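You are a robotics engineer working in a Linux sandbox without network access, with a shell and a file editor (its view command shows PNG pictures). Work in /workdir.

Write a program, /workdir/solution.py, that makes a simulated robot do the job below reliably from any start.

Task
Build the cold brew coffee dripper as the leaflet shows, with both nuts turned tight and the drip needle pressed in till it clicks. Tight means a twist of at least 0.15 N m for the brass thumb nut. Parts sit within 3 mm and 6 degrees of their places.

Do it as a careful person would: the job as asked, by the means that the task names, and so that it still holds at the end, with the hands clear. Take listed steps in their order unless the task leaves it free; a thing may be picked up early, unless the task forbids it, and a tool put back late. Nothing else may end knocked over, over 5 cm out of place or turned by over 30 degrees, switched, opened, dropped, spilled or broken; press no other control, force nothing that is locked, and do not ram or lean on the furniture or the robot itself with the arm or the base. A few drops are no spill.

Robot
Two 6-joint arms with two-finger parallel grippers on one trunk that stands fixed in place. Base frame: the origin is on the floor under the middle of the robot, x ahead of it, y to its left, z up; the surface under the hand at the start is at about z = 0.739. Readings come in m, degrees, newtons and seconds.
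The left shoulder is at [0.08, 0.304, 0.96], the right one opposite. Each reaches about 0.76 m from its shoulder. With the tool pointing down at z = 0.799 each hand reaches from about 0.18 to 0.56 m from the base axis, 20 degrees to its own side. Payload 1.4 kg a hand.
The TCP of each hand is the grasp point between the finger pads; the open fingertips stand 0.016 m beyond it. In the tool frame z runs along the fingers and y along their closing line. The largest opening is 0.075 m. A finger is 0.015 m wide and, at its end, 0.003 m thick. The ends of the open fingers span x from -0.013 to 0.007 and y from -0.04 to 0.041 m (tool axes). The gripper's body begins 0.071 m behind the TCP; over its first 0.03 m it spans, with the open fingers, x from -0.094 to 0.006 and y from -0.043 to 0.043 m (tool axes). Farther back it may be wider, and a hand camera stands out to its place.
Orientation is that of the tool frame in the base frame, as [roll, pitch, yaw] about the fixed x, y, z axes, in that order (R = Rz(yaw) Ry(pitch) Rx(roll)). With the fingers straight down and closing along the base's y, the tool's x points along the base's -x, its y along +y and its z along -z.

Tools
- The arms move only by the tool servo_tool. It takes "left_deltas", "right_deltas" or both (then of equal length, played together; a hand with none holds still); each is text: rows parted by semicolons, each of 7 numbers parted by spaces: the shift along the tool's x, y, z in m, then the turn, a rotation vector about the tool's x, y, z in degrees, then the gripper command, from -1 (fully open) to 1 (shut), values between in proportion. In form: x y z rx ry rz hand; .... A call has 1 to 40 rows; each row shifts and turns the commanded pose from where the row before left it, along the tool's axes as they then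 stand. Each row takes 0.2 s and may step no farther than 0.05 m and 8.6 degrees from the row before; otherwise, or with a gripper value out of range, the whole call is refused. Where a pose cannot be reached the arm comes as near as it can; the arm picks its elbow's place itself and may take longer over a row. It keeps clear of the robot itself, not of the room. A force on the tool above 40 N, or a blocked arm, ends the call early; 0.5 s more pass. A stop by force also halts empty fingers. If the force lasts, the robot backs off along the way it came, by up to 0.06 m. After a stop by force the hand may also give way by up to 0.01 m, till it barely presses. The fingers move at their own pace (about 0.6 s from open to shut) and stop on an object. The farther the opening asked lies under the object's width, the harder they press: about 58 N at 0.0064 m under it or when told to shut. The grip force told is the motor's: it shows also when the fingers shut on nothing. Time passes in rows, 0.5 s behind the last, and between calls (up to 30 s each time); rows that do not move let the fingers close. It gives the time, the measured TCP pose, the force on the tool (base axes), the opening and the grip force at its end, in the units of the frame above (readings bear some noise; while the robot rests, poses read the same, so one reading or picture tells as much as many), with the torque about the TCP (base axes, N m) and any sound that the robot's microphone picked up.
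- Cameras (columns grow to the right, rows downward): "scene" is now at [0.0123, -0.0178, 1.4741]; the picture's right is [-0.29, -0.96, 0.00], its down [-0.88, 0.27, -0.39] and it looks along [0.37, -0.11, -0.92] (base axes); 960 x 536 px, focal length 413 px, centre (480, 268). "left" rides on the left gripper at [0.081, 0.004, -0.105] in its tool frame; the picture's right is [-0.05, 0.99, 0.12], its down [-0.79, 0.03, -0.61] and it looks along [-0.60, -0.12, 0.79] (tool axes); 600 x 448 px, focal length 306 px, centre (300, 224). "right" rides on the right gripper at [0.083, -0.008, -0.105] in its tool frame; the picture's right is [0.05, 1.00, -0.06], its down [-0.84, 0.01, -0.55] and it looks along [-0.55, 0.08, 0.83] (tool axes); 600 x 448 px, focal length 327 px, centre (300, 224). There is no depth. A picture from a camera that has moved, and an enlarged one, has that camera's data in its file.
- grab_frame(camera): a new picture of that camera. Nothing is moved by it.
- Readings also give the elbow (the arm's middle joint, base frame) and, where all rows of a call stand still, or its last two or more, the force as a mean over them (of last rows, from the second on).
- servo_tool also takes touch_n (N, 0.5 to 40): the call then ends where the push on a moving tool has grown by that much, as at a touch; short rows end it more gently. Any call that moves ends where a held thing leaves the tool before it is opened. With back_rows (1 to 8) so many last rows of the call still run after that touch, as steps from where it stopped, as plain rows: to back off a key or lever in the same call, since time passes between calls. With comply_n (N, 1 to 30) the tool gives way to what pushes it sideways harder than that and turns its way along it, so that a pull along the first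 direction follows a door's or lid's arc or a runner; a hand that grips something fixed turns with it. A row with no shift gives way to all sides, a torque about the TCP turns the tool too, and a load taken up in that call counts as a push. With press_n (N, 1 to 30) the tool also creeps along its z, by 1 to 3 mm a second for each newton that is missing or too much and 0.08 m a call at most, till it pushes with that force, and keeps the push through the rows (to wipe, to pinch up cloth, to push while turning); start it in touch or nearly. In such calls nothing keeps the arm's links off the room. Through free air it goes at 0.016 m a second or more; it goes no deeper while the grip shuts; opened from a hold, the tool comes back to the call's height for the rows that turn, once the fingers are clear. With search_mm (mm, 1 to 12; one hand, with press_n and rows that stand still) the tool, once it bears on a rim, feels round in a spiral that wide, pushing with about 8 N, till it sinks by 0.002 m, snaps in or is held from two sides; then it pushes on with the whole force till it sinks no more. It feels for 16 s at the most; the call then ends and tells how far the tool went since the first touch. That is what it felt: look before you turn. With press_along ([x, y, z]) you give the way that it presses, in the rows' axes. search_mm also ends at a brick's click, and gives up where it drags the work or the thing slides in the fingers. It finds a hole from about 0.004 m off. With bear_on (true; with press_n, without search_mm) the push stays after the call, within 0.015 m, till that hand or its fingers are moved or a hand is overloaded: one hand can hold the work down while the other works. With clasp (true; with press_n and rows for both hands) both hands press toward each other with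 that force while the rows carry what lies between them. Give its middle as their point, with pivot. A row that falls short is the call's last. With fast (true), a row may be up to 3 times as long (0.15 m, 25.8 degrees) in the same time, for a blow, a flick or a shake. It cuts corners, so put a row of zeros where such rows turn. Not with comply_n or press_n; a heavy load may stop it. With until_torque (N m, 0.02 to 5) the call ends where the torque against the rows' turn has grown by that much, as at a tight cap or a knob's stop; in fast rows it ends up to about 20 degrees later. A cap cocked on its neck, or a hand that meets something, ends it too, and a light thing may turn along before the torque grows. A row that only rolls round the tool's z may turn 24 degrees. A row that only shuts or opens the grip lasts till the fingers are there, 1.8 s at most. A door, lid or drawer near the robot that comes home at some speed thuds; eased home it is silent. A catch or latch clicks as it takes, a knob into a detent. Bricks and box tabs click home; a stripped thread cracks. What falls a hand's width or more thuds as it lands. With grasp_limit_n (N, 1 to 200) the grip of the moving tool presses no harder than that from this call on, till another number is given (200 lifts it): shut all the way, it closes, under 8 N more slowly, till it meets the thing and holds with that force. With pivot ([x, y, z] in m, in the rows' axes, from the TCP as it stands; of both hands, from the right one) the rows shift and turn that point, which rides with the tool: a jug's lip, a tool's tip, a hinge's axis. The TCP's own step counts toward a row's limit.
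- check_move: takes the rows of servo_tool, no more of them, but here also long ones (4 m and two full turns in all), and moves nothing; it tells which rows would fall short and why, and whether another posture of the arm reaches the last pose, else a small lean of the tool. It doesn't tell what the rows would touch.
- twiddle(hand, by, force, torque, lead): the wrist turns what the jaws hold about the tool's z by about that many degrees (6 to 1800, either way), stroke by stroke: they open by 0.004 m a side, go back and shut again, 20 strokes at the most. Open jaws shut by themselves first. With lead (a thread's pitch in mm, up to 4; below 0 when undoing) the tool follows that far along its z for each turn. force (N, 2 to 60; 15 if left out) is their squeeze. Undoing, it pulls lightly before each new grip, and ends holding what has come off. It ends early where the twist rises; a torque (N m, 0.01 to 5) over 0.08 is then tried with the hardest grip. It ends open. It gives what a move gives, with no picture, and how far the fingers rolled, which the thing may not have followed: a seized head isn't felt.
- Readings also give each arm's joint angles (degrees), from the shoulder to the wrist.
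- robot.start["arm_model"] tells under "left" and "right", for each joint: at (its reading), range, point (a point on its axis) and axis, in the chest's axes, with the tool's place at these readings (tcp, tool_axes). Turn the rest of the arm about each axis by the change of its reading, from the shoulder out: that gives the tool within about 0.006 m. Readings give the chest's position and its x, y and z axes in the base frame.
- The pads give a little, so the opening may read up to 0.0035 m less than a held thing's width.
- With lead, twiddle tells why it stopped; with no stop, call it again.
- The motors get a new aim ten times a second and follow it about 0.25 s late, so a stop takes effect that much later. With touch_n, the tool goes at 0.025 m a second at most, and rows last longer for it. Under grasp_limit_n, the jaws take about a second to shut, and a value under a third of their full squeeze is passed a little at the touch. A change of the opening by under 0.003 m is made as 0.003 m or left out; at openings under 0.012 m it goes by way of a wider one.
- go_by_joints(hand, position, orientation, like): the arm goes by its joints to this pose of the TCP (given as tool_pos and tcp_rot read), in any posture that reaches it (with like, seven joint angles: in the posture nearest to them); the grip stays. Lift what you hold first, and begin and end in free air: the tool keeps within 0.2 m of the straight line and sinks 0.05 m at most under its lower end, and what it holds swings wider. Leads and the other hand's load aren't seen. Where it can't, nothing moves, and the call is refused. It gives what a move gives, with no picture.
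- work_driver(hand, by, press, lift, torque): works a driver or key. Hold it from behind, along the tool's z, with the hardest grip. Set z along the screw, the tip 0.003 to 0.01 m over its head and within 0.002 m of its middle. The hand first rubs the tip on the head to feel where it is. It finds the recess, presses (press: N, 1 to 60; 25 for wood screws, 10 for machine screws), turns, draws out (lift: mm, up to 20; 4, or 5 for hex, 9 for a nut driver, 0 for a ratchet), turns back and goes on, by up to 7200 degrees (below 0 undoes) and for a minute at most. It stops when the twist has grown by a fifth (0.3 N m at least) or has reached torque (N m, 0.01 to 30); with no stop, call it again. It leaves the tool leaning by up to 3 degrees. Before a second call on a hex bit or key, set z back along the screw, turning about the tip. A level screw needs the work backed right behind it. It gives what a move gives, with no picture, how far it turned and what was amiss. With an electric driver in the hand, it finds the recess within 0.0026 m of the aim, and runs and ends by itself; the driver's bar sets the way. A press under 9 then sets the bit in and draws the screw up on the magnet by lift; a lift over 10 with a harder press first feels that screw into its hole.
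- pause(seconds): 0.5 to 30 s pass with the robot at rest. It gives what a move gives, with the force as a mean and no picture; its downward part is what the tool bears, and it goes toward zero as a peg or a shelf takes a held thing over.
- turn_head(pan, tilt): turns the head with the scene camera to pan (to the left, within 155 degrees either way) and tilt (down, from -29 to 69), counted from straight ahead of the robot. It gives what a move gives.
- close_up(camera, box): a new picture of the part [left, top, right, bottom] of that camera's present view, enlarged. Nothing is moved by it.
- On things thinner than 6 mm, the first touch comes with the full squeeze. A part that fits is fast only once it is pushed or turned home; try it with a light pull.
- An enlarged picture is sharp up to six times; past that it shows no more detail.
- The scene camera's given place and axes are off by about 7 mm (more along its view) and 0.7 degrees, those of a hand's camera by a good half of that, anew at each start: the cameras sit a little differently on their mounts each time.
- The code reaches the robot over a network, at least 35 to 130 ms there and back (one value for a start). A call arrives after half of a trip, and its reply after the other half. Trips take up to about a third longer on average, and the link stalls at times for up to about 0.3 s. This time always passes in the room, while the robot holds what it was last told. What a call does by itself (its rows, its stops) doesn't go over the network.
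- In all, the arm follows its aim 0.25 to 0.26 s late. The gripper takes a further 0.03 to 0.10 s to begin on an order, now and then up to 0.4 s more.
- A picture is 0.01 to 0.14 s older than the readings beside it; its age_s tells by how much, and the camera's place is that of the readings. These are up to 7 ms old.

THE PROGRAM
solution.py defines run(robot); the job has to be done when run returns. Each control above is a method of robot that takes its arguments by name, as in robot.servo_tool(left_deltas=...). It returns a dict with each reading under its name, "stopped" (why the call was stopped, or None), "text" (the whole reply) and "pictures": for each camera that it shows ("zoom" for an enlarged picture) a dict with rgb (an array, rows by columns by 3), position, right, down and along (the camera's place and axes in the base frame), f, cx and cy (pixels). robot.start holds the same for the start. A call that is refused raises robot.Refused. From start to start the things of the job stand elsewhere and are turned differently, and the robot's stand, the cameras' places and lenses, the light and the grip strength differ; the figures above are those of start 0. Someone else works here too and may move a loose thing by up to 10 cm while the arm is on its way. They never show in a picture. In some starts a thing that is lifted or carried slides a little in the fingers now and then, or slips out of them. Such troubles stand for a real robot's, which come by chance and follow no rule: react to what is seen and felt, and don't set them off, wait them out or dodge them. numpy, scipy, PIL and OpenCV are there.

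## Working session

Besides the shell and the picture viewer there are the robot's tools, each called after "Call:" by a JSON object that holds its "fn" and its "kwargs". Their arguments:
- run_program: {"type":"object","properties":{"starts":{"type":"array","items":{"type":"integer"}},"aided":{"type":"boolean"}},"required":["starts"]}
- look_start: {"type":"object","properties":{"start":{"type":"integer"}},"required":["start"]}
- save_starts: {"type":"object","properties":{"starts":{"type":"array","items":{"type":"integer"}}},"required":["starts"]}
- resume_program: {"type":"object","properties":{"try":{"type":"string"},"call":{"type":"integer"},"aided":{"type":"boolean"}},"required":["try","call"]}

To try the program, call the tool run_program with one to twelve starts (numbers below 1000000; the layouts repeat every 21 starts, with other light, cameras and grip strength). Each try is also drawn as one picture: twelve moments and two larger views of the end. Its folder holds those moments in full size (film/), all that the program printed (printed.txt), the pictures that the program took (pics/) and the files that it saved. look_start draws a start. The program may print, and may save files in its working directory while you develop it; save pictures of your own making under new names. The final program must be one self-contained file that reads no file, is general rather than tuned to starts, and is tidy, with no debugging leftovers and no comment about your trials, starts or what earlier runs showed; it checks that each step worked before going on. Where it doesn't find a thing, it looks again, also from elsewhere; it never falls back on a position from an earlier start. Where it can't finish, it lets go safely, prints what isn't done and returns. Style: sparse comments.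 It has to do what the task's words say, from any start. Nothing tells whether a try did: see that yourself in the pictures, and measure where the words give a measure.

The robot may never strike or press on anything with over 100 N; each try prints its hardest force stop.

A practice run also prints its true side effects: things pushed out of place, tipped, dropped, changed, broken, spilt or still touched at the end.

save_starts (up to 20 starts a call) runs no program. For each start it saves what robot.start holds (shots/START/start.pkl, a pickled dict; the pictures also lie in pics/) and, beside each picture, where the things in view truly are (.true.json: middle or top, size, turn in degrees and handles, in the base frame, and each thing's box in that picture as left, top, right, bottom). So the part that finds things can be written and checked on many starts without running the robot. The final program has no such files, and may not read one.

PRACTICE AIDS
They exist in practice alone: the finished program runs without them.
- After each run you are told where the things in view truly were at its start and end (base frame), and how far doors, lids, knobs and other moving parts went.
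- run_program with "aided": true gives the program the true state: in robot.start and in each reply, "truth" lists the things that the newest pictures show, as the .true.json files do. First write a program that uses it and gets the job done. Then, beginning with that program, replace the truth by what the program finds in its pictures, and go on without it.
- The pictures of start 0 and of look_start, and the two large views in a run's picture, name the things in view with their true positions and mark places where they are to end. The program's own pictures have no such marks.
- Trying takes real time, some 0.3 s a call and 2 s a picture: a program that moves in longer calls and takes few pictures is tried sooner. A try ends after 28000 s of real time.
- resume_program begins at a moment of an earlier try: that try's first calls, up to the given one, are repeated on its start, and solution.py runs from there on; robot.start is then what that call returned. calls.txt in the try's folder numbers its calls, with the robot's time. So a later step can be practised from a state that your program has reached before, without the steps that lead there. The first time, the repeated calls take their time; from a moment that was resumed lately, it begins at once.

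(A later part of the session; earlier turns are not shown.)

```bash
cd /workdir && cat src/h_arm.py src/dev.py exp/main.py
```

```text
from g_plan import *


# ---------------------------------------------------------------- moving

class Setback(Exception):
    """A step didn't go as planned and has to be begun again."""


class Stopped(Setback):
    """The robot ended a move early."""


TIPS = np.array([0, 0, 0.016])


class Arm(Limb):
    """Moves by true poses, which it turns into the poses that have to be commanded."""

    FRICTION = np.array([0.05, 0.3, 0.12, 0.45, 0.45, 0.48]) * DEG
    LAG = np.array([0, 0, 0, 0.45, 0.45, 0.45])
    STIFFNESS = np.array([400, 400, 400, 10, 10, 10])

    def connect(self, call):
        self.call, self.opening, self.load = call, OPEN, None
        self.command = self.read
        self.relax()

    def relax(self):
        """Takes the place where the arm has got to as the place where it is meant to be."""
        self.meant, self.sense, self.trim = self.q, np.zeros(6), np.zeros(6)

    @property
    def aim(self):
        """The true posture that the present command stands for."""
        return self.meant + self.error(self.levers_at(self.meant), self.belief.x)

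    @property
    def parked(self):
        a = SIDE[self.name] * 65 * DEG
        return inverse(self.name, frame(shoulder(self.name) + 0.25 * heading(a) + UP * 0.05, tool_axes(a, 0)))

    def send(self, commands, **options):
        """Each command is a pose or a new opening of the fingers."""
        for k in range(0, len(commands), 40):
            rows = []
            for T in commands[k:k + 40]:
                if np.isscalar(T):
                    self.opening, T = T, self.command
                D = inv(self.command) @ T
                shift, turn = D[:3, 3].round(4), (rotvec(D[:3, :3]) / DEG).round(2)
                self.command = self.command @ frame(shift, rot(turn * DEG))
                rows.append(' '.join(f'{value:.4f}' for value in (*shift, *turn, 1 - 2 * self.opening / OPEN)))
            reply = self.call('servo_tool', **{self.name + '_deltas': '; '.join(rows)}, **options)
            if reply['stopped']:
                self.stay(reply)
                raise Stopped(reply['stopped'])

    def stay(self, reply):
        """After a stop, makes the place where the arm stands its command again."""
        self.command = self.read
        self.relax()
        position, orientation, like = (reply[self.name + key] for key in ('_tool_pos', '_tcp_rot', '_joint angles'))
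        with suppress(Setback):
            self.call('go_by_joints', hand=self.name, position=position, orientation=orientation, like=like)

    def follow(self, postures, opening=None, **options):
        """Goes through these true postures, one in each row, with each joint's command ahead by its friction and lag."""
        aims = []
        for q in map(self.angles_to_read, postures):
            self.sense, self.meant = np.clip(self.sense + (q - self.meant) / (0.25 * DEG), -1, 1), q
            aims.append(q + self.sense * self.FRICTION + self.trim)
        aims += self.LAG * np.diff(aims, axis=0, append=aims[-1:])
        commands, last = [] if opening is None else [opening], self.command
        stride = np.array([0.048, 8.3 * DEG]) * (3 if options.get('fast') else 1)
        for T in forward(self.name, np.clip(aims, JOINT_LOW, JOINT_HIGH)):
            count = 1 + int(np.max(gap_between(last, T) / stride))
            commands += [blend(last, T, (k + 1) / count) for k in range(count)]
            last = T
        self.send(commands, **options)

    def travel(self, path):
        postures = []
        for a, b in zip(path, path[1:]):
            stretch = self.subdivide(np.array([a, b]), 0.032 if self.load else 0.042, 7.5 * DEG)
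            postures += [(2 * a + stretch[1]) / 3, *(stretch[1:-1]), (stretch[-2] + 2 * b) / 3, b]
        self.trim = np.zeros(6)
        self.follow(postures + postures[-1:])

    def straight(self, start, *poses, step):
        """Postures from pose to pose, at most `step` apart."""
        way = []
        for A, B in zip((start,) + poses, poses):
            count = 1 + int(np.max(np.divide(gap_between(A, B), (step, 6 * DEG))))
            way += [blend(A, B, (k + 1) / count) for k in range(count)]
        return list(self.posture(np.array(way)))

    def line(self, *poses, step=0.012, **options):
        postures = self.straight(self.tool(self.aim), *poses, step=step)
        self.follow(postures + postures[-1:], **options)

    def stroke(self, T, run_up=0.007 * UP):
        """Comes to T with every joint from one side. What that misses by repeats, and is allowed for from then on."""
        start = self.posture(shifted(T, run_up)) + np.array([0.35, 0, 0, 0, -0.7, 0.7]) * DEG
        postures = self.straight(self.tool(self.aim), self.tool(start), step=0.01)
        self.follow(postures + list(start + np.outer((0, 0.35, 0.65, 0.87, 1, 1), self.posture(T) - start)))

    def learn(self):
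        self.trim = np.clip(self.trim + 0.8 * (self.meant - self.q), -1.5 * DEG, 1.5 * DEG)

    def settle(self, T, within, run_up=0.007 * UP):
        for k in range(4):
            self.stroke(T, run_up)
            miss = apply(self.pose(), TIPS) - apply(T, TIPS)
            note('   settle', miss / MM, gap_between(T, self.pose())[1] / DEG, self.trim / DEG)  # DEV
            if norm(miss) < within * (1 + k / 3):
                return
            if norm(miss) > 6 * MM:
                raise Setback("something is in the hand's way")
            self.learn()

    def jaws(self, opening, squeeze=200):
        self.send([opening], grasp_limit_n=squeeze)
        return self.gap

    def ease(self, *opening):
        """Takes the strain out of the joints, so that the hand doesn't jump when the fingers open."""
        self.relax()
        self.send([blend(self.command, self.read, 0.5), self.read, self.read, *opening])

    def wind_up(self, q, point):
        """How far the soft joints' commands must lead for each newton of straight downward push at a point."""
        _, points, axes = chain(self.name, q)
        return -np.cross(axes, point - apply(self.stand(), points))[..., 2] / self.STIFFNESS

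    def press(self, point, more):
        start, lead = self.meant + self.sense * self.FRICTION + self.trim, more * self.wind_up(self.aim, point)
        if more > 0:
            lead[3:] += np.clip(self.meant - self.q, -DEG, DEG)[3:]
        self.trim = self.trim + lead
        shares = np.r_[np.linspace(0, 1, 2 + int(abs(more) / 1.5))[1:], 1, 1]
        self.send(list(forward(self.name, np.clip(start + np.outer(shares, lead), JOINT_LOW, JOINT_HIGH))))

    @property
    def twisting(self):
        """The clockwise torque that the wrist puts on what it holds, by how far it lags beyond its friction."""
        axes = chain(self.name, self.q)[2][4:, 2]
        return -axes @ ((self.meant + self.trim - self.q) * self.STIFFNESS)[4:] / (axes @ axes)
import sys, time, os, pickle, re, numpy as np, cv2
np.set_printoptions(precision=2,suppress=True,linewidth=220)
TIME={};LIMIT=3000;BEAT=time.time();OUT=None;REC=None;N=0;STOP=99;T0=time.time()
def note(*a):
    global OUT
    if OUT is None: OUT=open('say.txt','w')
    print('%d/%.0f/%.0f'%(REC.n,REC.t,time.time()-T0) if REC else '',*[('%.3g'%x if isinstance(x,float) else re.sub(r'\[ +','[',re.sub(' +',' ',str(x))) if isinstance(x,np.ndarray) else x) for x in a],file=OUT,flush=True)
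class Done(BaseException): pass
def watchdog():
    import faulthandler
    while time.time()-BEAT<240 and time.time()-T0<LIMIT: time.sleep(2)
    faulthandler.dump_traceback(open('hang.txt','w'));os._exit(3)
class Rec:
    def __init__(s, robot):
        global REC
        s._r=robot; s.start=robot.start; s.Refused=robot.Refused; s.n=0; s.t=robot.start.get('time_s',0); s.f=open('log.pkl','wb'); s.last=robot.start;REC=s;s.truth={}
        s._put('start',{},robot.start)
        import threading;threading.Thread(target=watchdog,daemon=True).start()
    def _put(s,name,kw,r):
        global BEAT;BEAT=time.time()
        d={k:v for k,v in r.items() if k!='pictures'};d['real']=time.time()-T0;d['took']=dict(TIME)
        d['pictures']={c:{k:v for k,v in p.items() if k!='rgb'} for c,p in r['pictures'].items()}
        pickle.dump((s.n,name,kw,d),s.f); s.f.flush()
        if r.get('truth'): s.truth=r['truth']
    def __getattr__(s,name):
        def call(**kw):
            t0=time.time();r=getattr(s._r,name)(**kw);TIME[name]=TIME.get(name,0)+time.time()-t0;s.n+=1; s._put(name,kw,r);s.t=r.get('time_s',s.t)
            if 'left_tool_pos' in r: s.last=r
            if r.get('stopped'): note('STOP',r['stopped'][:110])
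            for l in r['text'].splitlines():
                if re.search('sound|heard|click|thud|crack',l): note('SOUND',l[:150])
            return r
        return call
def sighted(job,pictures,things,tried,fit):
    global N
    w=job.world;x=w.outcome(fit);t=things[0];N+=1
    arm=w.arms.get(pictures[0].camera)
    from a_geom import inv,apply
    rel=lambda x: t.pose(x)[:3,3]-(arm.pose(x)[:3,3] if arm else 0)
    note('    sight#%d'%N,','.join(t.kind for t in things),' '.join('%.2f'%r[0] for r in tried),' '.join('%.2f/%d'%fit.support(view=v) for v in range(len(pictures))),'z2 %.0f'%(fit.x@fit.x),'d',(rel(x)-rel(w.belief.x))*1000)
    ims=[]
    for v,p in enumerate(pictures):
        im=p.rgb.copy()
        for tr in fit.traces:
            if tr.view==v:
                for u,s in zip(tr.uv,tr.support): cv2.circle(im,tuple((u*8).round().astype(int).tolist()),6,(0,255,0) if s>.4 else (255,0,0),-1,cv2.LINE_AA,3)
        ims.append(cv2.resize(im,None,fx=448/im.shape[0],fy=448/im.shape[0],interpolation=cv2.INTER_AREA))
    os.makedirs('ov',exist_ok=True);cv2.imwrite('ov_%03d.jpg'%N,np.hstack(ims)[...,::-1])
def checkpoint(job):
    r=job.robot;job.robot=None
    for v in job.views.values():
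        for k in ('tones','hues','pyramid'): v.__dict__.pop(k,None)
    import gzip
    keep={k:v.rgb for k,v in job.views.items()};raw=job.raw;job.raw=None
    for v in job.views.values(): v.rgb=None
    pickle.dump(job,gzip.open('state_%d.pkl'%REC.n,'wb',1));job.robot=r;job.raw=raw
    for k,v in job.views.items(): v.rgb=keep[k]
    note('== checkpoint',len(job.built),'s %.4f table %.4f real %.0f'%(job.world.scale,job.world.table,time.time()-T0),'cpu %.0f'%time.process_time(),{k:round(v) for k,v in TIME.items()})
    truth(job)
    if len(job.built)>=STOP: raise Done
def truth(job):
    T=REC.truth if REC else [];b=[t for t in T if 'base' in t['name']]
    if b:
        b=b[0];s=b['size'][0]/.2;a=np.radians(b['yaw']);R=np.array([[np.cos(a),np.sin(a)],[-np.sin(a),np.cos(a)]])
        note('   truth s %.3f'%s,b['centre'],b['yaw'],*['%s %s %s t%.0f%s;'%(t['name'].split()[-1],(d*1000/s).round(),((np.array(t['foot_top_z'])-b['foot_top_z'][0])*1000/s).round(1),t.get('tilt',0),' y%.0f'%((t['yaw']-b['yaw']+45)%90-45) if 'post' in t['name'] or 'shelf' in t['name'] else '') for t in T if t is not b and np.all(np.abs(d:=R@(np.array(t['centre'])-b['centre'])[:2])<(.1,.06))])
def restore(f,robot=None):
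    import gzip
    job=pickle.load(gzip.open(f,'rb'));job.robot=robot
    from c_shapes import SHAPES
    for t in job.world.things: t.shape=SHAPES[t.kind]
    if REC: REC.n=int(f.split('_')[-1][:-4])
    return job
import sys; sys.path.insert(0,'/workdir/src')
from j_build import *
import dev, traceback
def run(robot):
    dev.STOP=12
    try:
        job=Builder(dev.Rec(robot));job.survey();job.build()
    except dev.Done: pass
    except Exception: note(traceback.format_exc());print(traceback.format_exc()[-600:])
```

Call:
{"fn": "resume_program", "kwargs": {"try": "020_start2", "call": 331, "aided": true}}

```text
start 2: the program ran to its end; ended at 670 s after 99 calls; force stops 0; side effects: none; picture: runs/027_start2/film.png
truly, at the start (base frame, m): dripper base middle [0.36, 0.052, 0.757], turned -87.0 degrees; long post middle [0.605, 0.218, 0.829], turned 86.0 degrees; short post middle [0.608, 0.171, 0.809], turned -4.0 degrees; long post middle [0.601, 0.265, 0.829], turned -90.0 degrees; short post middle [0.612, 0.124, 0.809], turned 6.0 degrees; dripper shelf middle [0.358, -0.154, 0.766], turned -166.0 degrees; dripper shelf middle [0.379, -0.271, 0.766], turned -161.0 degrees; cork cup middle [0.558, -0.26, 0.76], turned -155.0 degrees; coffee beaker middle [0.438, 0.294, 0.787], turned 84.0 degrees; beaker funnel middle [0.558, -0.421, 0.755], turned -98.0 degrees; amber grounds glass middle [0.333, 0.206, 0.776], turned -107.0 degrees; steel filter middle [0.551, 0.413, 0.769], turned -80.0 degrees; shower dish middle [0.537, 0.046, 0.753], turned 113.0 degrees; blue water flask middle [0.516, -0.147, 0.783], turned -97.0 degrees; flask lid middle [0.327, 0.409, 0.752], turned -162.0 degrees; brass thumb nut middle [0.407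, -0.47, 0.752], turned -122.0 degrees
truly, at the end (base frame, m): dripper base middle [0.36, 0.052, 0.757], turned -87.0 degrees; long post middle [0.357, 0.125, 0.836], turned 93.0 degrees; short post middle [0.363, -0.022, 0.948], turned -92.0 degrees; long post middle [0.363, -0.022, 0.836], turned 179.0 degrees; short post middle [0.357, 0.125, 0.948], turned 2.0 degrees; dripper shelf middle [0.36, 0.052, 0.978], turned -88.0 degrees; dripper shelf middle [0.36, 0.052, 0.897], turned -88.0 degrees; cork cup middle [0.36, 0.052, 0.772], turned -110.0 degrees; coffee beaker middle [0.359, 0.052, 0.803], turned 45.0 degrees; beaker funnel middle [0.359, 0.053, 0.85], turned -35.0 degrees; amber grounds glass middle [0.361, 0.052, 0.905], turned 158.0 degrees; steel filter middle [0.36, 0.052, 0.903], turned -132.0 degrees; shower dish middle [0.362, 0.052, 0.941], turned 117.0 degrees; blue water flask middle [0.516, -0.147, 0.783], turned -97.0 degrees; flask lid middle [0.327, 0.409, 0.752], turned -162.0 degrees; brass thumb nut middle [0.363, -0.022, 0.992], turned -145.0 degrees
```

```bash
cd /workdir && cat src/i_sight.py src/g_plan.py
```

```text
from h_arm import *


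# ---------------------------------------------------------------- looking

class Observer:
    """Keeps the world's belief in step with what the cameras show."""

    def __init__(self, robot):
        self.robot, self.world = robot, World(robot.start, Arm)
        self.arms = list(self.world.arms.values())
        self.views = {name: Picture(data, name) for name, data in robot.start['pictures'].items()}
        self.heard = ''
        for arm in self.arms:
            arm.connect(self.call)

    def call(self, tool, **arguments):
        try:
            reply = getattr(self.robot, tool)(**arguments)
        except self.robot.Refused as refusal:
            raise Setback(f'the robot refused {tool}: {refusal}') from refusal
        if 'left_tool_pos' in reply:
            self.heard += reply['text']
            for arm in self.arms:
                arm.take_readings(reply)
        return reply

    def whole(self, camera):
        self.raw = self.call('grab_frame', camera=camera)['pictures'][camera]
        self.views[camera] = Picture(self.raw, camera)
        return self.views[camera]

    def close_up(self, camera, points):
        """An enlarged picture of these points."""
        view, arm = self.views[camera], self.world.arms.get(camera)
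        P = apply(inv(arm.pose() @ arm.mount if arm else self.world.camera(view)), points)
        uv = np.clip(view.project(P), 0, view.size)
        half = view.size / 2 * np.clip(np.max((np.ptp(uv, axis=0) + 30) / view.size), 0.4 if arm else 0.2, 1)
        if half[0] > 0.42 * view.size[0]:
            return self.whole(camera)
        middle = np.clip((uv.min(0) + uv.max(0)) / 2, half, view.size - half)
        box = [float(value) for value in (*(middle - half), *(middle + half))]
        return Picture(self.call('close_up', camera=camera, box=box)['pictures']['zoom'], camera)

    def mosaic(self):
        """The whole table, from enlarged parts of the scene camera's view."""
        view = self.whole('scene')
        near = view.project(apply(inv(view.told), (0.16, 0, self.world.table)))[1]
        half, tiles = view.size / 6, []
        for row in (1, 2.85):
            for column in (-1.88, 0, 1.88):
                middle = np.clip((view.size[0] / 2 + column * half[0], near - row * half[1]), half, view.size - half)
                box = [float(value) for value in (*(middle - half), *(middle + half))]
                tiles.append(self.call('close_up', camera='scene', box=box)['pictures']['zoom'])
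        return Picture(stitch(self.raw, tiles), 'scene')

    def pictures(self, arm, points):
        """Close-ups from the arm's camera and, unless the points are hidden from it, from the scene camera."""
        scene = self.views['scene']
        seen = unhidden(apply(inv(self.world.camera(scene)), evenly(points, 60)), self.world.blockers(scene, self.world.things))
        return [self.close_up(camera, points) for camera in (arm.name, 'scene')[:1 + (seen.mean() > 0.1)]]

    def sight(self, pictures, things, *doubts, least=0.55):
        """Fits the things to the pictures; each doubt tells how far some things may have shifted."""
        world, tried = self.world, []
        before = world.belief.P.copy()
        for k, doubt in enumerate(({}, *doubts)):
            world.belief.P = before.copy()
            for thing, sigma in doubt.items():
                thing.loosen(sigma)
            fit = world.fit(pictures, things)
            expected = 8 + sum(len(t.support) * CLARITY.get(things[t.index].kind, 1) for t in fit.traces)
            tried.append((np.prod(fit.support()) / expected - 0.03 * k, fit, world.belief.P))
            if tried[-1][0] > 0.74 - 0.08 * k and fit.x @ fit.x < 12 + 20 * k:
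                break
        mark, fit, world.belief.P = max(tried, key=lambda row: row[0])
        import dev; dev.sighted(self, pictures, things, tried, fit)  # DEV
        if mark < least:
            world.belief.P = before
            return False
        world.accept(fit)
        return True

    def go(self, arm, goal, opening=None):
        """Takes the arm to a posture, round whatever is in the way."""
        gap = arm.gap if opening is None else max(arm.gap, opening)
        load = np.zeros((0, 4))
        if arm.load:
            load = with_radii(apply(inv(arm.pose()) @ arm.load.place(), evenly(arm.load.shape.skin, 90)), 1 * MM)
        path = Room(self.world, arm).route(arm.aim, goal, gap, load)
        if path is None:
            raise Setback('there is no free way for the arm')
        arm.opening = arm.opening if opening is None else opening
        arm.travel(path)

    def park(self, *arms):
        for arm in arms:
            if np.abs(arm.aim - arm.parked).max() > 0.2:
                self.go(arm, arm.parked, None if arm.load else OPEN)

    def calibrate(self, arm):
        """Learns the arm's joint errors by looking at the things from several postures."""
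        world, side = self.world, SIDE[arm.name]
        for swing, lean, turn in ((5, 0, -10), (-10, 20, -35), (-50, 5, 45)):
            a = side * swing * DEG
            T = frame(shoulder(arm.name) + 0.26 * heading(a) + UP * 0.045, tool_axes(a + side * turn * DEG, lean * DEG))
            self.go(arm, arm.posture(T))
            picture = self.whole(arm.name)
            back = inv(world.camera(picture))
            seen = [t for t in world.known() if t.kind not in (*FITTINGS, *GLASS) and picture.shows(apply(back, t.middle), 25)]
            seen = sorted(seen, key=lambda t: -t.shape.reach / norm(apply(back, t.middle)))[:8]
            if seen:
                self.sight([picture], seen, {}, {})
            if len(world.known()) < len(world.things):
                Finder(world, picture).find_lost(False)
        self.park(arm)

    def survey(self):
        world = self.world
        for arm in self.arms:
            world.fit_fingers(self.views[arm.name])
            arm.travel([arm.aim, arm.parked])
        self.call('turn_head', pan=0, tilt=56)
        self.call('pause', seconds=0.5)
        finder = Finder(world, self.mosaic())
        finder.find_lost(False)
        for arm in self.arms:
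            self.calibrate(arm)
        finder.find_lost(True)
from f_find import *


# ---------------------------------------------------------------- planning

# Width of each part where it is held, and the heights over its foot that suit the fingertips, in mm.
GRIPS = {'cup': (60, (15, 23)), 'beaker': (52, (55, 72)), 'funnel': (56, (10, 15)), 'long': (22, (100, 120)),
         'shelf': (13.5, (2.5,)), 'amber': (54, (36, 52)), 'filter': (12, (39, 43)), 'dish': (56, (7, 11)),
         'short': (22, (42, 58)), 'nut': (24.4, (4, 6)), 'flask': (60, (42, 62)), 'needle': (12.6, (82,)),
         'lid': (60, (7, 10)), 'base': (31.5, (18.5,))}
WALL_PINCH = {'shelf': 29.25, 'base': 46.25}
# The leaflet's steps, in mm: the part, its place along the base, the height of its foot over the base's foot, how far
# over that it first passes another part, where the snug fit begins, and the earlier steps whose parts take it.
Step = namedtuple('Step', 'kind x z entry snug on')
STEPS = [Step(*row) for row in (
    ('cup', 0, 12, 14, 14, ()), ('beaker', 0, 16, 28, 28, (0,)), ('funnel', 0, 93, 8, 8, (1,)),
    ('long', -SPAN, 13, 13, 13, ()), ('long', SPAN, 13, 13, 13, ()), ('shelf', 0, 145, 23, 23, (3, 4)),
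    ('amber', 0, 127, 28, 28, (5,)), ('filter', 0, 131, 59, 30, (6,)), ('dish', 0, 184, 6, 6, (6,)),
    ('short', -SPAN, 155, 13, 13, (3,)), ('short', SPAN, 155, 13, 13, (4,)), ('shelf', 0, 225, 20, 20, (9, 10)),
    ('nut', -SPAN, 241, 4, 4, (9,)), ('nut', SPAN, 241, 4, 4, (10,)), ('flask', 0, 213, 22, 22, (11,)),
    ('needle', 0, 215, 75, 14, (14,)), ('lid', 0, 284, 31, 31, (14,)))]
NUT_TRAVEL, PITCH = 6, 1
TIGHT, HARDEST_PUSH = 0.28, 32


def styles(kind, size):
    """Ways to hold a part, as tool poses in its frame, and what each costs."""
    found = []
    for lean in np.array([0, 8, 16, 24, 31, 37, 43, 48, 53, 58, 64, 70]) * DEG:
        tips = frame(R=tool_axes(0, lean)) @ frame((np.interp(lean, (0, 40 * DEG), (2.5 * MM, -2 * MM)), 0, -0.016))
        for k, height in enumerate(GRIPS[kind][1]):
            cost = ((lean - 10 * DEG) / (45 * DEG)) ** 2 + 0.3 * k
            if kind in WALL_PINCH:
                found += [(frame(R=rz(a * DEG)) @ shifted(tips, np.array([0, side * WALL_PINCH[kind], height]) * MM * size),
                           cost + abs(a) / 40) for side in (-1, 1) for a in ((-14, 0, 14) if kind == 'shelf' else (0,))]
            else:
                found.append((raised(tips, height * MM * size), cost))
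    return [np.array(column) for column in zip(*found)]


class Room:
    """What an arm can run into, as things stand now or at the poses given for them."""

    def __init__(self, world, arm, but=(), poses=None, alone=False):
        self.world, self.arm = world, arm
        poses = {t: t.pose() for t in world.known() if not t.held} | (poses or {})
        self.items = [(t.shape, T, world.size_of(t.kind)) for t, T in poses.items() if t not in but and T is not None]
        self.items.append((TRUNK, np.eye(4), 1.0))
        for other in () if alone else set(world.arms.values()) - {arm}:
            balls = other.balls()[FINGER_BALLS - 12:] + (0, 0, 0, 0.02)
            self.items.append((Shape(Balls(np.vstack([balls, (*other.pose()[:3, 3], 0.06)]))), np.eye(4), 1.0))

    def only(self, thing, T):
        room = copy(self)
        room.items = [(thing.shape, T, self.world.size_of(thing.kind))]
        return room

    def gaps(self, balls, far=0.04):
        """Distance from each ball to the nearest thing."""
        flat = balls.reshape(-1, 4)
        P, r = flat[:, :3], flat[:, 3]
        nearest = np.full(len(P), far)
        low, high = P.min(0, initial=9) - 0.05 - far, P.max(0, initial=-9) + 0.05 + far
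        for shape, T, size in self.items:
            middle, half = apply(T, shape.middle * size), np.abs(T[:3, :3]) @ (shape.high - shape.middle) * size
            if np.all(middle + half > low) and np.all(middle - half < high):
                k = np.flatnonzero(P[:, 2] - r - nearest < middle[2] + half[2])
                k = k[np.max(np.abs(P[k] - middle) - half, 1) < r[k] + nearest[k]]
                if len(k):
                    nearest[k] = np.minimum(nearest[k], shape.distance(apply(inv(T), P[k]) / size) * size - r[k])
        return nearest.reshape(balls.shape[:-1])

    def clearance(self, q, gap, load=np.zeros((0, 4))):
        """The least room round the arm in each posture; the fingers may come nearer the table than the rest."""
        balls = self.arm.balls(q, gap, load)
        over_table = balls[..., 2] - balls[..., 3] - self.world.table
        over_table[..., :FINGER_BALLS] *= 6
        room = np.minimum(self.gaps(balls), over_table)
        room[..., FINGER_BALLS:] -= 3 * MM
        room[..., -LINK_BALLS:] -= 5 * MM
        return room.min(-1)

    def passable(self, path, gap, load, margin, ends):
        """Whether the joint path keeps the margin, which shrinks toward ends that lie closer to things."""
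        q = self.arm.subdivide(path, 0.012, 4 * DEG)
        at = self.arm.tool(q)[:, :3, 3]
        for end, clearance in ends:
            way = np.linalg.norm(at - self.arm.tool(end)[:3, 3], axis=1) + 0.05 * np.abs(q - end).max(1)
            margin = np.minimum(margin, clearance - 1.5 * MM + 0.15 * way)
        return bool(np.all(self.clearance(q, gap, load) > margin))

    def route(self, start, goal, gap, load):
        """Postures that lead from start to goal, or None."""
        arm, rng = self.arm, self.world.rng
        ends = [(q, float(self.clearance(q, gap, load))) for q in (start, goal)]
        for margin, count in ((0.025, 60), (0.015, 150), (0.007, 300)):
            def free(*path):
                return self.passable(path, gap, load, margin, ends)

            if free(start, goal):
                return [start, goal]
            share = np.clip(rng.uniform(-0.4, 1.4, (6 * count, 1)), 0, 1)
            T = arm.tool(start + share * (goal - start))
            out = unit((T[:, :3, 3] - shoulder(arm.name)) * (1, 1, 0))
            bold = rng.uniform(0.1, 1, (len(T), 1))
            shift = UP * rng.uniform(0, 0.25, (len(T), 1)) - out * rng.uniform(0, 0.15, (len(T), 1)) + rng.normal(0, 0.04, (len(T), 3))
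            via = arm.posture(shifted(T, bold * shift))
            via[:, 3] = np.minimum(via[:, 3], JOINT_HIGH[3] - 9 * DEG)
            via = via[arm.leeway(via) > 2 * DEG]
            via = via[self.clearance(via, gap, load) > margin][:count]
            via = sorted(via, key=lambda q: arm.way(start, q) + arm.way(q, goal))
            firsts, lasts = [], []
            for q in via:
                first, last = free(start, q), free(q, goal)
                if first and last:
                    return [start, q, goal]
                firsts, lasts = firsts + [q] * first, lasts + [q] * last
                for a, b in [(q, b) for b in lasts[-4:] if first] + [(a, q) for a in firsts[-4:] if last]:
                    if free(a, b):
                        return [start, a, b, goal]
        return None


# The tool's pose at the part, the part's pose, the open hand's pose clear of it, the opening and the lift that frees it.
Grasp = namedtuple('Grasp', 'arm tool part clear opening rise')


class Grasps:
    """For each way to hold a thing, the best side from which an arm takes or leaves it at one pose."""

    def __init__(self, room, thing, T, rise, taking, holds=None):
        arm, size, kind = room.arm, room.world.size_of(thing.kind), thing.kind
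        holds, cost = styles(kind, size) if holds is None else (holds, np.zeros(len(holds)))
        width = GRIPS[kind][0] * MM * size
        opening = min(OPEN, width + (0.016 if taking else 0.008))
        if kind in SYMMETRY:
            sides = np.arange(0, 6.2, SYMMETRY[kind])
        elif 25 * DEG < tilt_of(T) < 155 * DEG:
            sides = np.arctan2(T[2, 1], T[2, 0]) + np.array([0, np.pi])
        else:
            sides = bearing(arm.name, T[:3, 3]) - yaw_of(T) + np.arange(0, 6.2, 15 * DEG)
        parts = T @ frame(R=rz(sides))
        tools = parts @ holds[:, None]
        total = np.repeat(cost[:, None], len(sides), 1)
        total[np.abs(tools[..., 2, 1]) > 0.55] = np.inf
        itself = room.only(thing, T)

        def toll(poses, gap, live, loaded=False):
            """What it costs to be there, for the worst of the poses."""
            tolls = np.where(live, 0.0, np.inf)
            for pose in poses:
                q = arm.posture(pose)
                leeway = arm.leeway(q)
                tolls[leeway < 2 * DEG] = np.inf
                k = np.isfinite(tolls)
                clear = room.clearance(q[k], gap)
                if not loaded:
                    clear = np.minimum(clear, 6 * itself.gaps(arm.balls(q[k], gap), 0.006).min(-1, initial=1))
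                tight = np.where(clear > 1 * MM, 4 * np.exp(-np.abs(clear) / 0.005), np.inf) + 3 * np.exp(-leeway[k] / (5 * DEG))
                tolls[k] = np.maximum(tolls[k], tight + (q[k, 4] / 1.1) ** 2 + (q[k, 5] / 2.5) ** 2)
            return tolls

        total += toll([tools], opening, np.isfinite(total))
        if kind == 'needle' and not taking:
            q = arm.posture(tools)
            lead = HARDEST_PUSH * arm.wind_up(q, T[:3, 3])
            total += np.abs(lead).max(-1) / (10 * DEG) + np.maximum(0, 1 - arm.leeway(q + lead) / (2 * DEG))
        total += 0.5 * toll([raised(tools, rise), raised(tools, rise / 2)], width, np.isfinite(total), True)
        tips = tools[..., :3, 3] + 0.016 * tools[..., :3, 2]
        over = (apply(T, thing.shape.corners * size)[:, 2].max() - tips[..., 2:]) + max(0.022, 0.6 * rise * (kind == 'filter'))
        back = -tools[..., :3, 2]
        beside = (thing.shape.radius * size + 0.03) / (np.linalg.norm(back[..., :2], axis=-1, keepdims=True) + 1e-6)
        ways = np.array([back * np.minimum(over / np.maximum(back[..., 2:], 0.1), beside), UP * over])
        tolls = np.array([toll([shifted(tools, way * t) for t in (1, 0.6, 0.3)], opening, np.isfinite(total)) for way in ways])
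        total += 0.5 * tolls.min(0)
        self.cost = total.min(1)
        self.best = [Grasp(arm, tools[k, s], parts[s], shifted(tools[k, s], ways[np.argmin(tolls[:, k, s]), k, s]), opening, rise)
                     for k, s in enumerate(total.argmin(1))]
```

```bash
cd /workdir && grep -v -E 'sight|settle' runs/027*/say.txt | cut -c1-420
```

```text
333/459/1 == checkpoint 12 s 1.0184 table 0.7463 real 1 cpu 1 {'go_by_joints': 1}
333/459/1    truth s 1.020 [0.36, 0.052, 0.757] -87 post [-72.   1.] [ 12.7 167.6] t0 y0; post [73.  0.] [154.9 245.1] t0 y0; post [73.  0.] [ 12.7 167.6] t0 y0; post [-72.   1.] [154.9 245.1] t0 y0; shelf [ 1. -0.] [224.5 235.3] t0 y0; shelf [0. 1.] [145.1 154.9] t0 y0; cup [0. 0.] [11.8 44.1] t0; beaker [-0. -1.] [ 15.7 101. ] t0; funnel [-1. -1.] [ 92.2 115.7] t0; glass [0. 1.] [126.5 190.2] t0; filter [0. 1.] [13
333/459/2 plan nut 1.76 right lean 24 spot False
340/472/15  gap 24.3 24.8 [-0.68 -0.22 0.59]
348/483/37   lined up [-0.23 -1.23 7.08] 0.747
351/486/43   lined up [0.45 0.15 6.97] 0.306
352/489/50   down -1.5 [-0.07 -0.38 0.77] [4.8 4.3 5.8]
356/492/59   seated True [-0.24 -0.09 0.74] 2.45
356/492/59 == checkpoint 13 s 1.0183 table 0.7462 real 59 cpu 4 {'go_by_joints': 1, 'servo_tool': 45, 'close_up': 8}
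356/492/59    truth s 1.020 [0.36, 0.052, 0.757] -87 post [-72.   1.] [ 12.7 167.6] t0 y0; post [74. -1.] [154.9 245.1] t0 y0; post [73.  0.] [ 12.7 167.6] t0 y0; post [-72.   1.] [154.9 245.1] t0 y0; shelf [ 1. -0.] [224.5 235.3] t0 y-1; shelf [0. 1.] [145.1 154.9] t0 y0; cup [0. 0.] [11.8 44.1] t0; beaker [-0. -1.] [ 15.7 101. ] t0; funnel [-1. -1.] [ 92.2 115.7] t0; glass [0. 1.] [126.5 190.2] t0; filter [0. 1.] [
356/492/59 screw right lean 31 sweep 144
359/497/65   seated True [-0.31 -0.07 1.16] 2.55
359/497/65    truth s 1.020 [0.36, 0.052, 0.757] -87 post [-72.   1.] [ 12.7 167.6] t0 y0; post [74. -1.] [154.9 245.1] t0 y0; post [73.  0.] [ 12.7 167.6] t0 y0; post [-72.   1.] [154.9 245.1] t0 y0; shelf [ 1. -0.] [224.5 235.3] t0 y-1; shelf [0. 1.] [145.1 154.9] t0 y0; cup [0. 0.] [11.8 44.1] t0; beaker [-0. -1.] [ 15.7 101. ] t0; funnel [-1. -1.] [ 92.2 115.7] t0; glass [0. 1.] [126.5 190.2] t0; filter [0. 1.] [
361/503/84   stroke 7.16 [0.14 0.02 0.08] 24.4 [-0.28 0.82 -1.5 ]
363/511/113   stroke 6.76 [0.04 0. 0.13] 24.4 [0.73 0.51 -1.49]
365/520/145   stroke 6.36 [0.11 0.06 0.08] 24.6 [0.77 1.12 -1.89]
367/528/174   stroke 5.96 [0.08 0.03 0.11] 24.4 [1.07 0.82 -0.89]
369/536/207   stroke 5.56 [0.12 0.03 0.15] 24.6 [1.65 0.79 -1.24]
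371/546/243   stroke 5.16 [0.11 0.04 0.07] 24.7 [0.79 0.56 -1.61]
373/554/274   stroke 4.76 [0.1 0.04 0.12] 24.8 [1.3 0.71 -1.58]
375/562/303   stroke 4.36 [0.06 -0.03 0.11] 24.7 [1.25 0.44 -0.92]
377/571/335   stroke 3.96 [0.14 0. 0.08] 24.7 [1.09 0.87 -1.14]
379/581/370   stroke 3.56 [0.13 0.02 0.09] 24.7 [1.15 0.86 -0.58]
381/589/403   stroke 3.16 [0.1 0.02 0.1 ] 24.7 [1.3 1.06 -0.91]
383/596/436   stroke 2.76 [0.14 0.08 0.12] 24.8 [0.2 1.36 -1.43]
387/601/452   seated True [-0.38 -0.11 -3.52] 2.57
387/601/452    truth s 1.020 [0.36, 0.052, 0.757] -87 post [-72.   1.] [ 12.7 167.6] t0 y-1; post [73. -1.] [154.9 245.1] t0 y-4; post [73. -1.] [ 12.7 167.6] t0 y-3; post [-72.   1.] [154.9 245.1] t0 y-1; shelf [ 1. -0.] [224.5 235.3] t0 y0; shelf [ 1. -0.] [145.1 154.9] t0 y-1; cup [0. 0.] [11.8 44.1] t0; beaker [-0. -1.] [ 15.7 101. ] t0; funnel [-1. -1.] [ 92.2 115.7] t0; glass [0. 1.] [126.5 190.2] t0; filter [0
388/608/491   stroke 2.48 [0.15 0.03 0.11] 24.8 [0.2 0.94 -1.73]
390/616/532   stroke 2.08 [0.11 0.05 0.09] 24.4 [0.74 0.6 -1.25]
392/625/579   stroke 1.68 [0.13 0.04 0.11] 24.2 [0.41 0.31 -1.32]
394/633/617 STOP stopped in row 12 (right hand): the torque grew by the amount asked; the commanded pose is now the measured on
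397/636/631   tighten 0.0538 [0.07 0.02 0.12] 166
398/637/637   tighten 0.0281 [0.04 0.05 0.09] 164
399/638/641   tighten 0.102 [0.03 0.02 0.15] 163
400/639/647   tighten 0.0798 [0.14 0.05 0.19] 162
401/640/652   tighten 0.156 [0.15 0.08 0.21] 161
402/641/657   tighten 0.207 [0.11 0.06 0.28] 160
403/642/662   tighten 0.263 [0.09 -0.04 0.36] 159
404/643/667   tighten 0.316 [0.12 0.08 0.36] 158
407/644/676   misfit 7.64 [1.81 0.61 -0. ]
407/644/676    truth s 1.020 [0.36, 0.052, 0.757] -87 post [-71.   6.] [ 12.7 168.6] t4 y-2; post [73. -2.] [155.9 246.1] t1 y-13; post [73. -1.] [ 12.7 167.6] t1 y-5; post [-70.  15.] [154.9 247.1] t6 y-6; shelf [1. 8.] [225.5 238.2] t1 y-9; shelf [0. 4.] [144.1 156.9] t2 y-5; cup [0. 0.] [11.8 44.1] t0; beaker [-0. -1.] [ 15.7 101. ] t0; funnel [-1. -1.] [ 92.2 115.7] t0; glass [0. 6.] [126.5 191.2] t2; filter [0. 
408/646/683   back -0.031 [-0.11 0. -0.08]
411/647/691   misfit 0.197 [3.8 0.52 -0. ]
411/647/691    truth s 1.020 [0.36, 0.052, 0.757] -87 post [-72.   1.] [ 12.7 167.6] t0 y0; post [72. -4.] [154.9 245.1] t1 y-5; post [73. -2.] [ 12.7 167.6] t1 y-4; post [-72.  -0.] [154.9 245.1] t1 y-1; shelf [ 1. -3.] [224.5 236.3] t1 y-1; shelf [-0. -1.] [144.1 155.9] t1 y-1; cup [0. 0.] [11.8 44.1] t0; beaker [-0. -1.] [ 15.7 101. ] t0; funnel [-1. -1.] [ 92.2 115.7] t0; glass [0. 0.] [126.5 190.2] t1; filter [-
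412/648/698   back -0.00295 [-0.1 -0.01 -0.03]
415/649/706   misfit 0.268 [0.81 0.25 -0. ]
415/649/706    truth s 1.020 [0.36, 0.052, 0.757] -87 post [-72.   1.] [ 12.7 167.6] t0 y0; post [73. -1.] [154.9 245.1] t0 y-5; post [73. -1.] [ 12.7 167.6] t0 y-4; post [-72.   2.] [154.9 245.1] t1 y-1; shelf [1. 1.] [224.5 236.3] t0 y-1; shelf [0. 0.] [145.1 154.9] t0 y-1; cup [0. 0.] [11.8 44.1] t0; beaker [-0. -1.] [ 15.7 101. ] t0; funnel [-1. -1.] [ 92.2 115.7] t0; glass [0. 1.] [126.5 190.2] t0; filter [0. 0.
418/652/714   seated True [-2.51 0.18 -4.38] 6.76
418/652/714    truth s 1.020 [0.36, 0.052, 0.757] -87 post [-72.   1.] [ 12.7 167.6] t0 y0; post [73. -1.] [154.9 245.1] t0 y-5; post [73. -1.] [ 12.7 167.6] t0 y-4; post [-72.   1.] [154.9 245.1] t0 y-1; shelf [0. 0.] [224.5 235.3] t0 y-1; shelf [0. 0.] [145.1 154.9] t0 y-1; cup [0. 0.] [11.8 44.1] t0; beaker [-0. -1.] [ 15.7 101. ] t0; funnel [-1. -1.] [ 92.2 115.7] t0; glass [0. 1.] [126.5 190.2] t0; filter [0. 0.
420/652/716   misfit -0.377 [0.19 0.2 -0. ]
420/652/716    truth s 1.020 [0.36, 0.052, 0.757] -87 post [-72.   1.] [ 12.7 167.6] t0 y0; post [73. -1.] [154.9 245.1] t0 y-5; post [73. -1.] [ 12.7 167.6] t0 y-4; post [-72.   1.] [154.9 245.1] t0 y-1; shelf [0. 0.] [224.5 235.3] t0 y-1; shelf [0. 0.] [145.1 154.9] t0 y-1; cup [0. 0.] [11.8 44.1] t0; beaker [-0. -1.] [ 15.7 101. ] t0; funnel [-1. -1.] [ 92.2 115.7] t0; glass [0. 1.] [126.5 190.2] t0; filter [0. 0.
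420/652/716 == checkpoint 13 s 1.0183 table 0.7462 real 716 cpu 8 {'go_by_joints': 5, 'servo_tool': 683, 'close_up': 20}
420/652/716    truth s 1.020 [0.36, 0.052, 0.757] -87 post [-72.   1.] [ 12.7 167.6] t0 y0; post [73. -1.] [154.9 245.1] t0 y-5; post [73. -1.] [ 12.7 167.6] t0 y-4; post [-72.   1.] [154.9 245.1] t0 y-1; shelf [0. 0.] [224.5 235.3] t0 y-1; shelf [0. 0.] [145.1 154.9] t0 y-1; cup [0. 0.] [11.8 44.1] t0; beaker [-0. -1.] [ 15.7 101. ] t0; funnel [-1. -1.] [ 92.2 115.7] t0; glass [0. 1.] [126.5 190.2] t0; filter [0. 0.
420/652/717 plan nut 2.72 right lean 31 spot False
427/665/729  gap 23.4 24.8 [0.65 0.65 0.28]
429/670/735 STOP stopped in row 7 (right hand): the held thing left the tool; the commanded pose is now the measured one
430/670/735 Traceback (most recent call last):
  File "solution.py", line 9, in run
    job.build();job.close_up('scene',job.built[-1].corners);dev.truth(job)
    ~~~~~~~~~^^
  File "/workdir/src/j_build.py", line 369, in build
    self.fit_part(STEPS[len(self.built)])
    ~~~~~~~~~~~~~^^^^^^^^^^^^^^^^^^^^^^^^
  File "/workdir/src/j_build.py", line 353, in fit_part
    self.go(arm, arm.posture(raised(leaving.tool, leaving.rise)))
    ~~~~~~~^^^^^^^^^^^^^^^^^^^^^^^^^^^^^^^^^^^^^^^^^^^^^^^^^^^^^^
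    arm.travel(path)
    ~~~~~~~~~~^^^^^^
  File "/workdir/src/h_arm.py", line 88, in travel
    self.follow(postures + postures[-1:])
    ~~~~~~~~~~~^^^^^^^^^^^^^^^^^^^^^^^^^^
  File "/workdir/src/h_arm.py", line 80, in follow
    self.send(commands, **options)
    ~~~~~~~~~^^^^^^^^^^^^^^^^^^^^^
  File "/workdir/src/h_arm.py", line 57, in send
    raise Stopped(reply['stopped'])
h_arm.Stopped: stopped in row 7 (right hand): the held thing left the tool; the commanded pose is now the measured one
```

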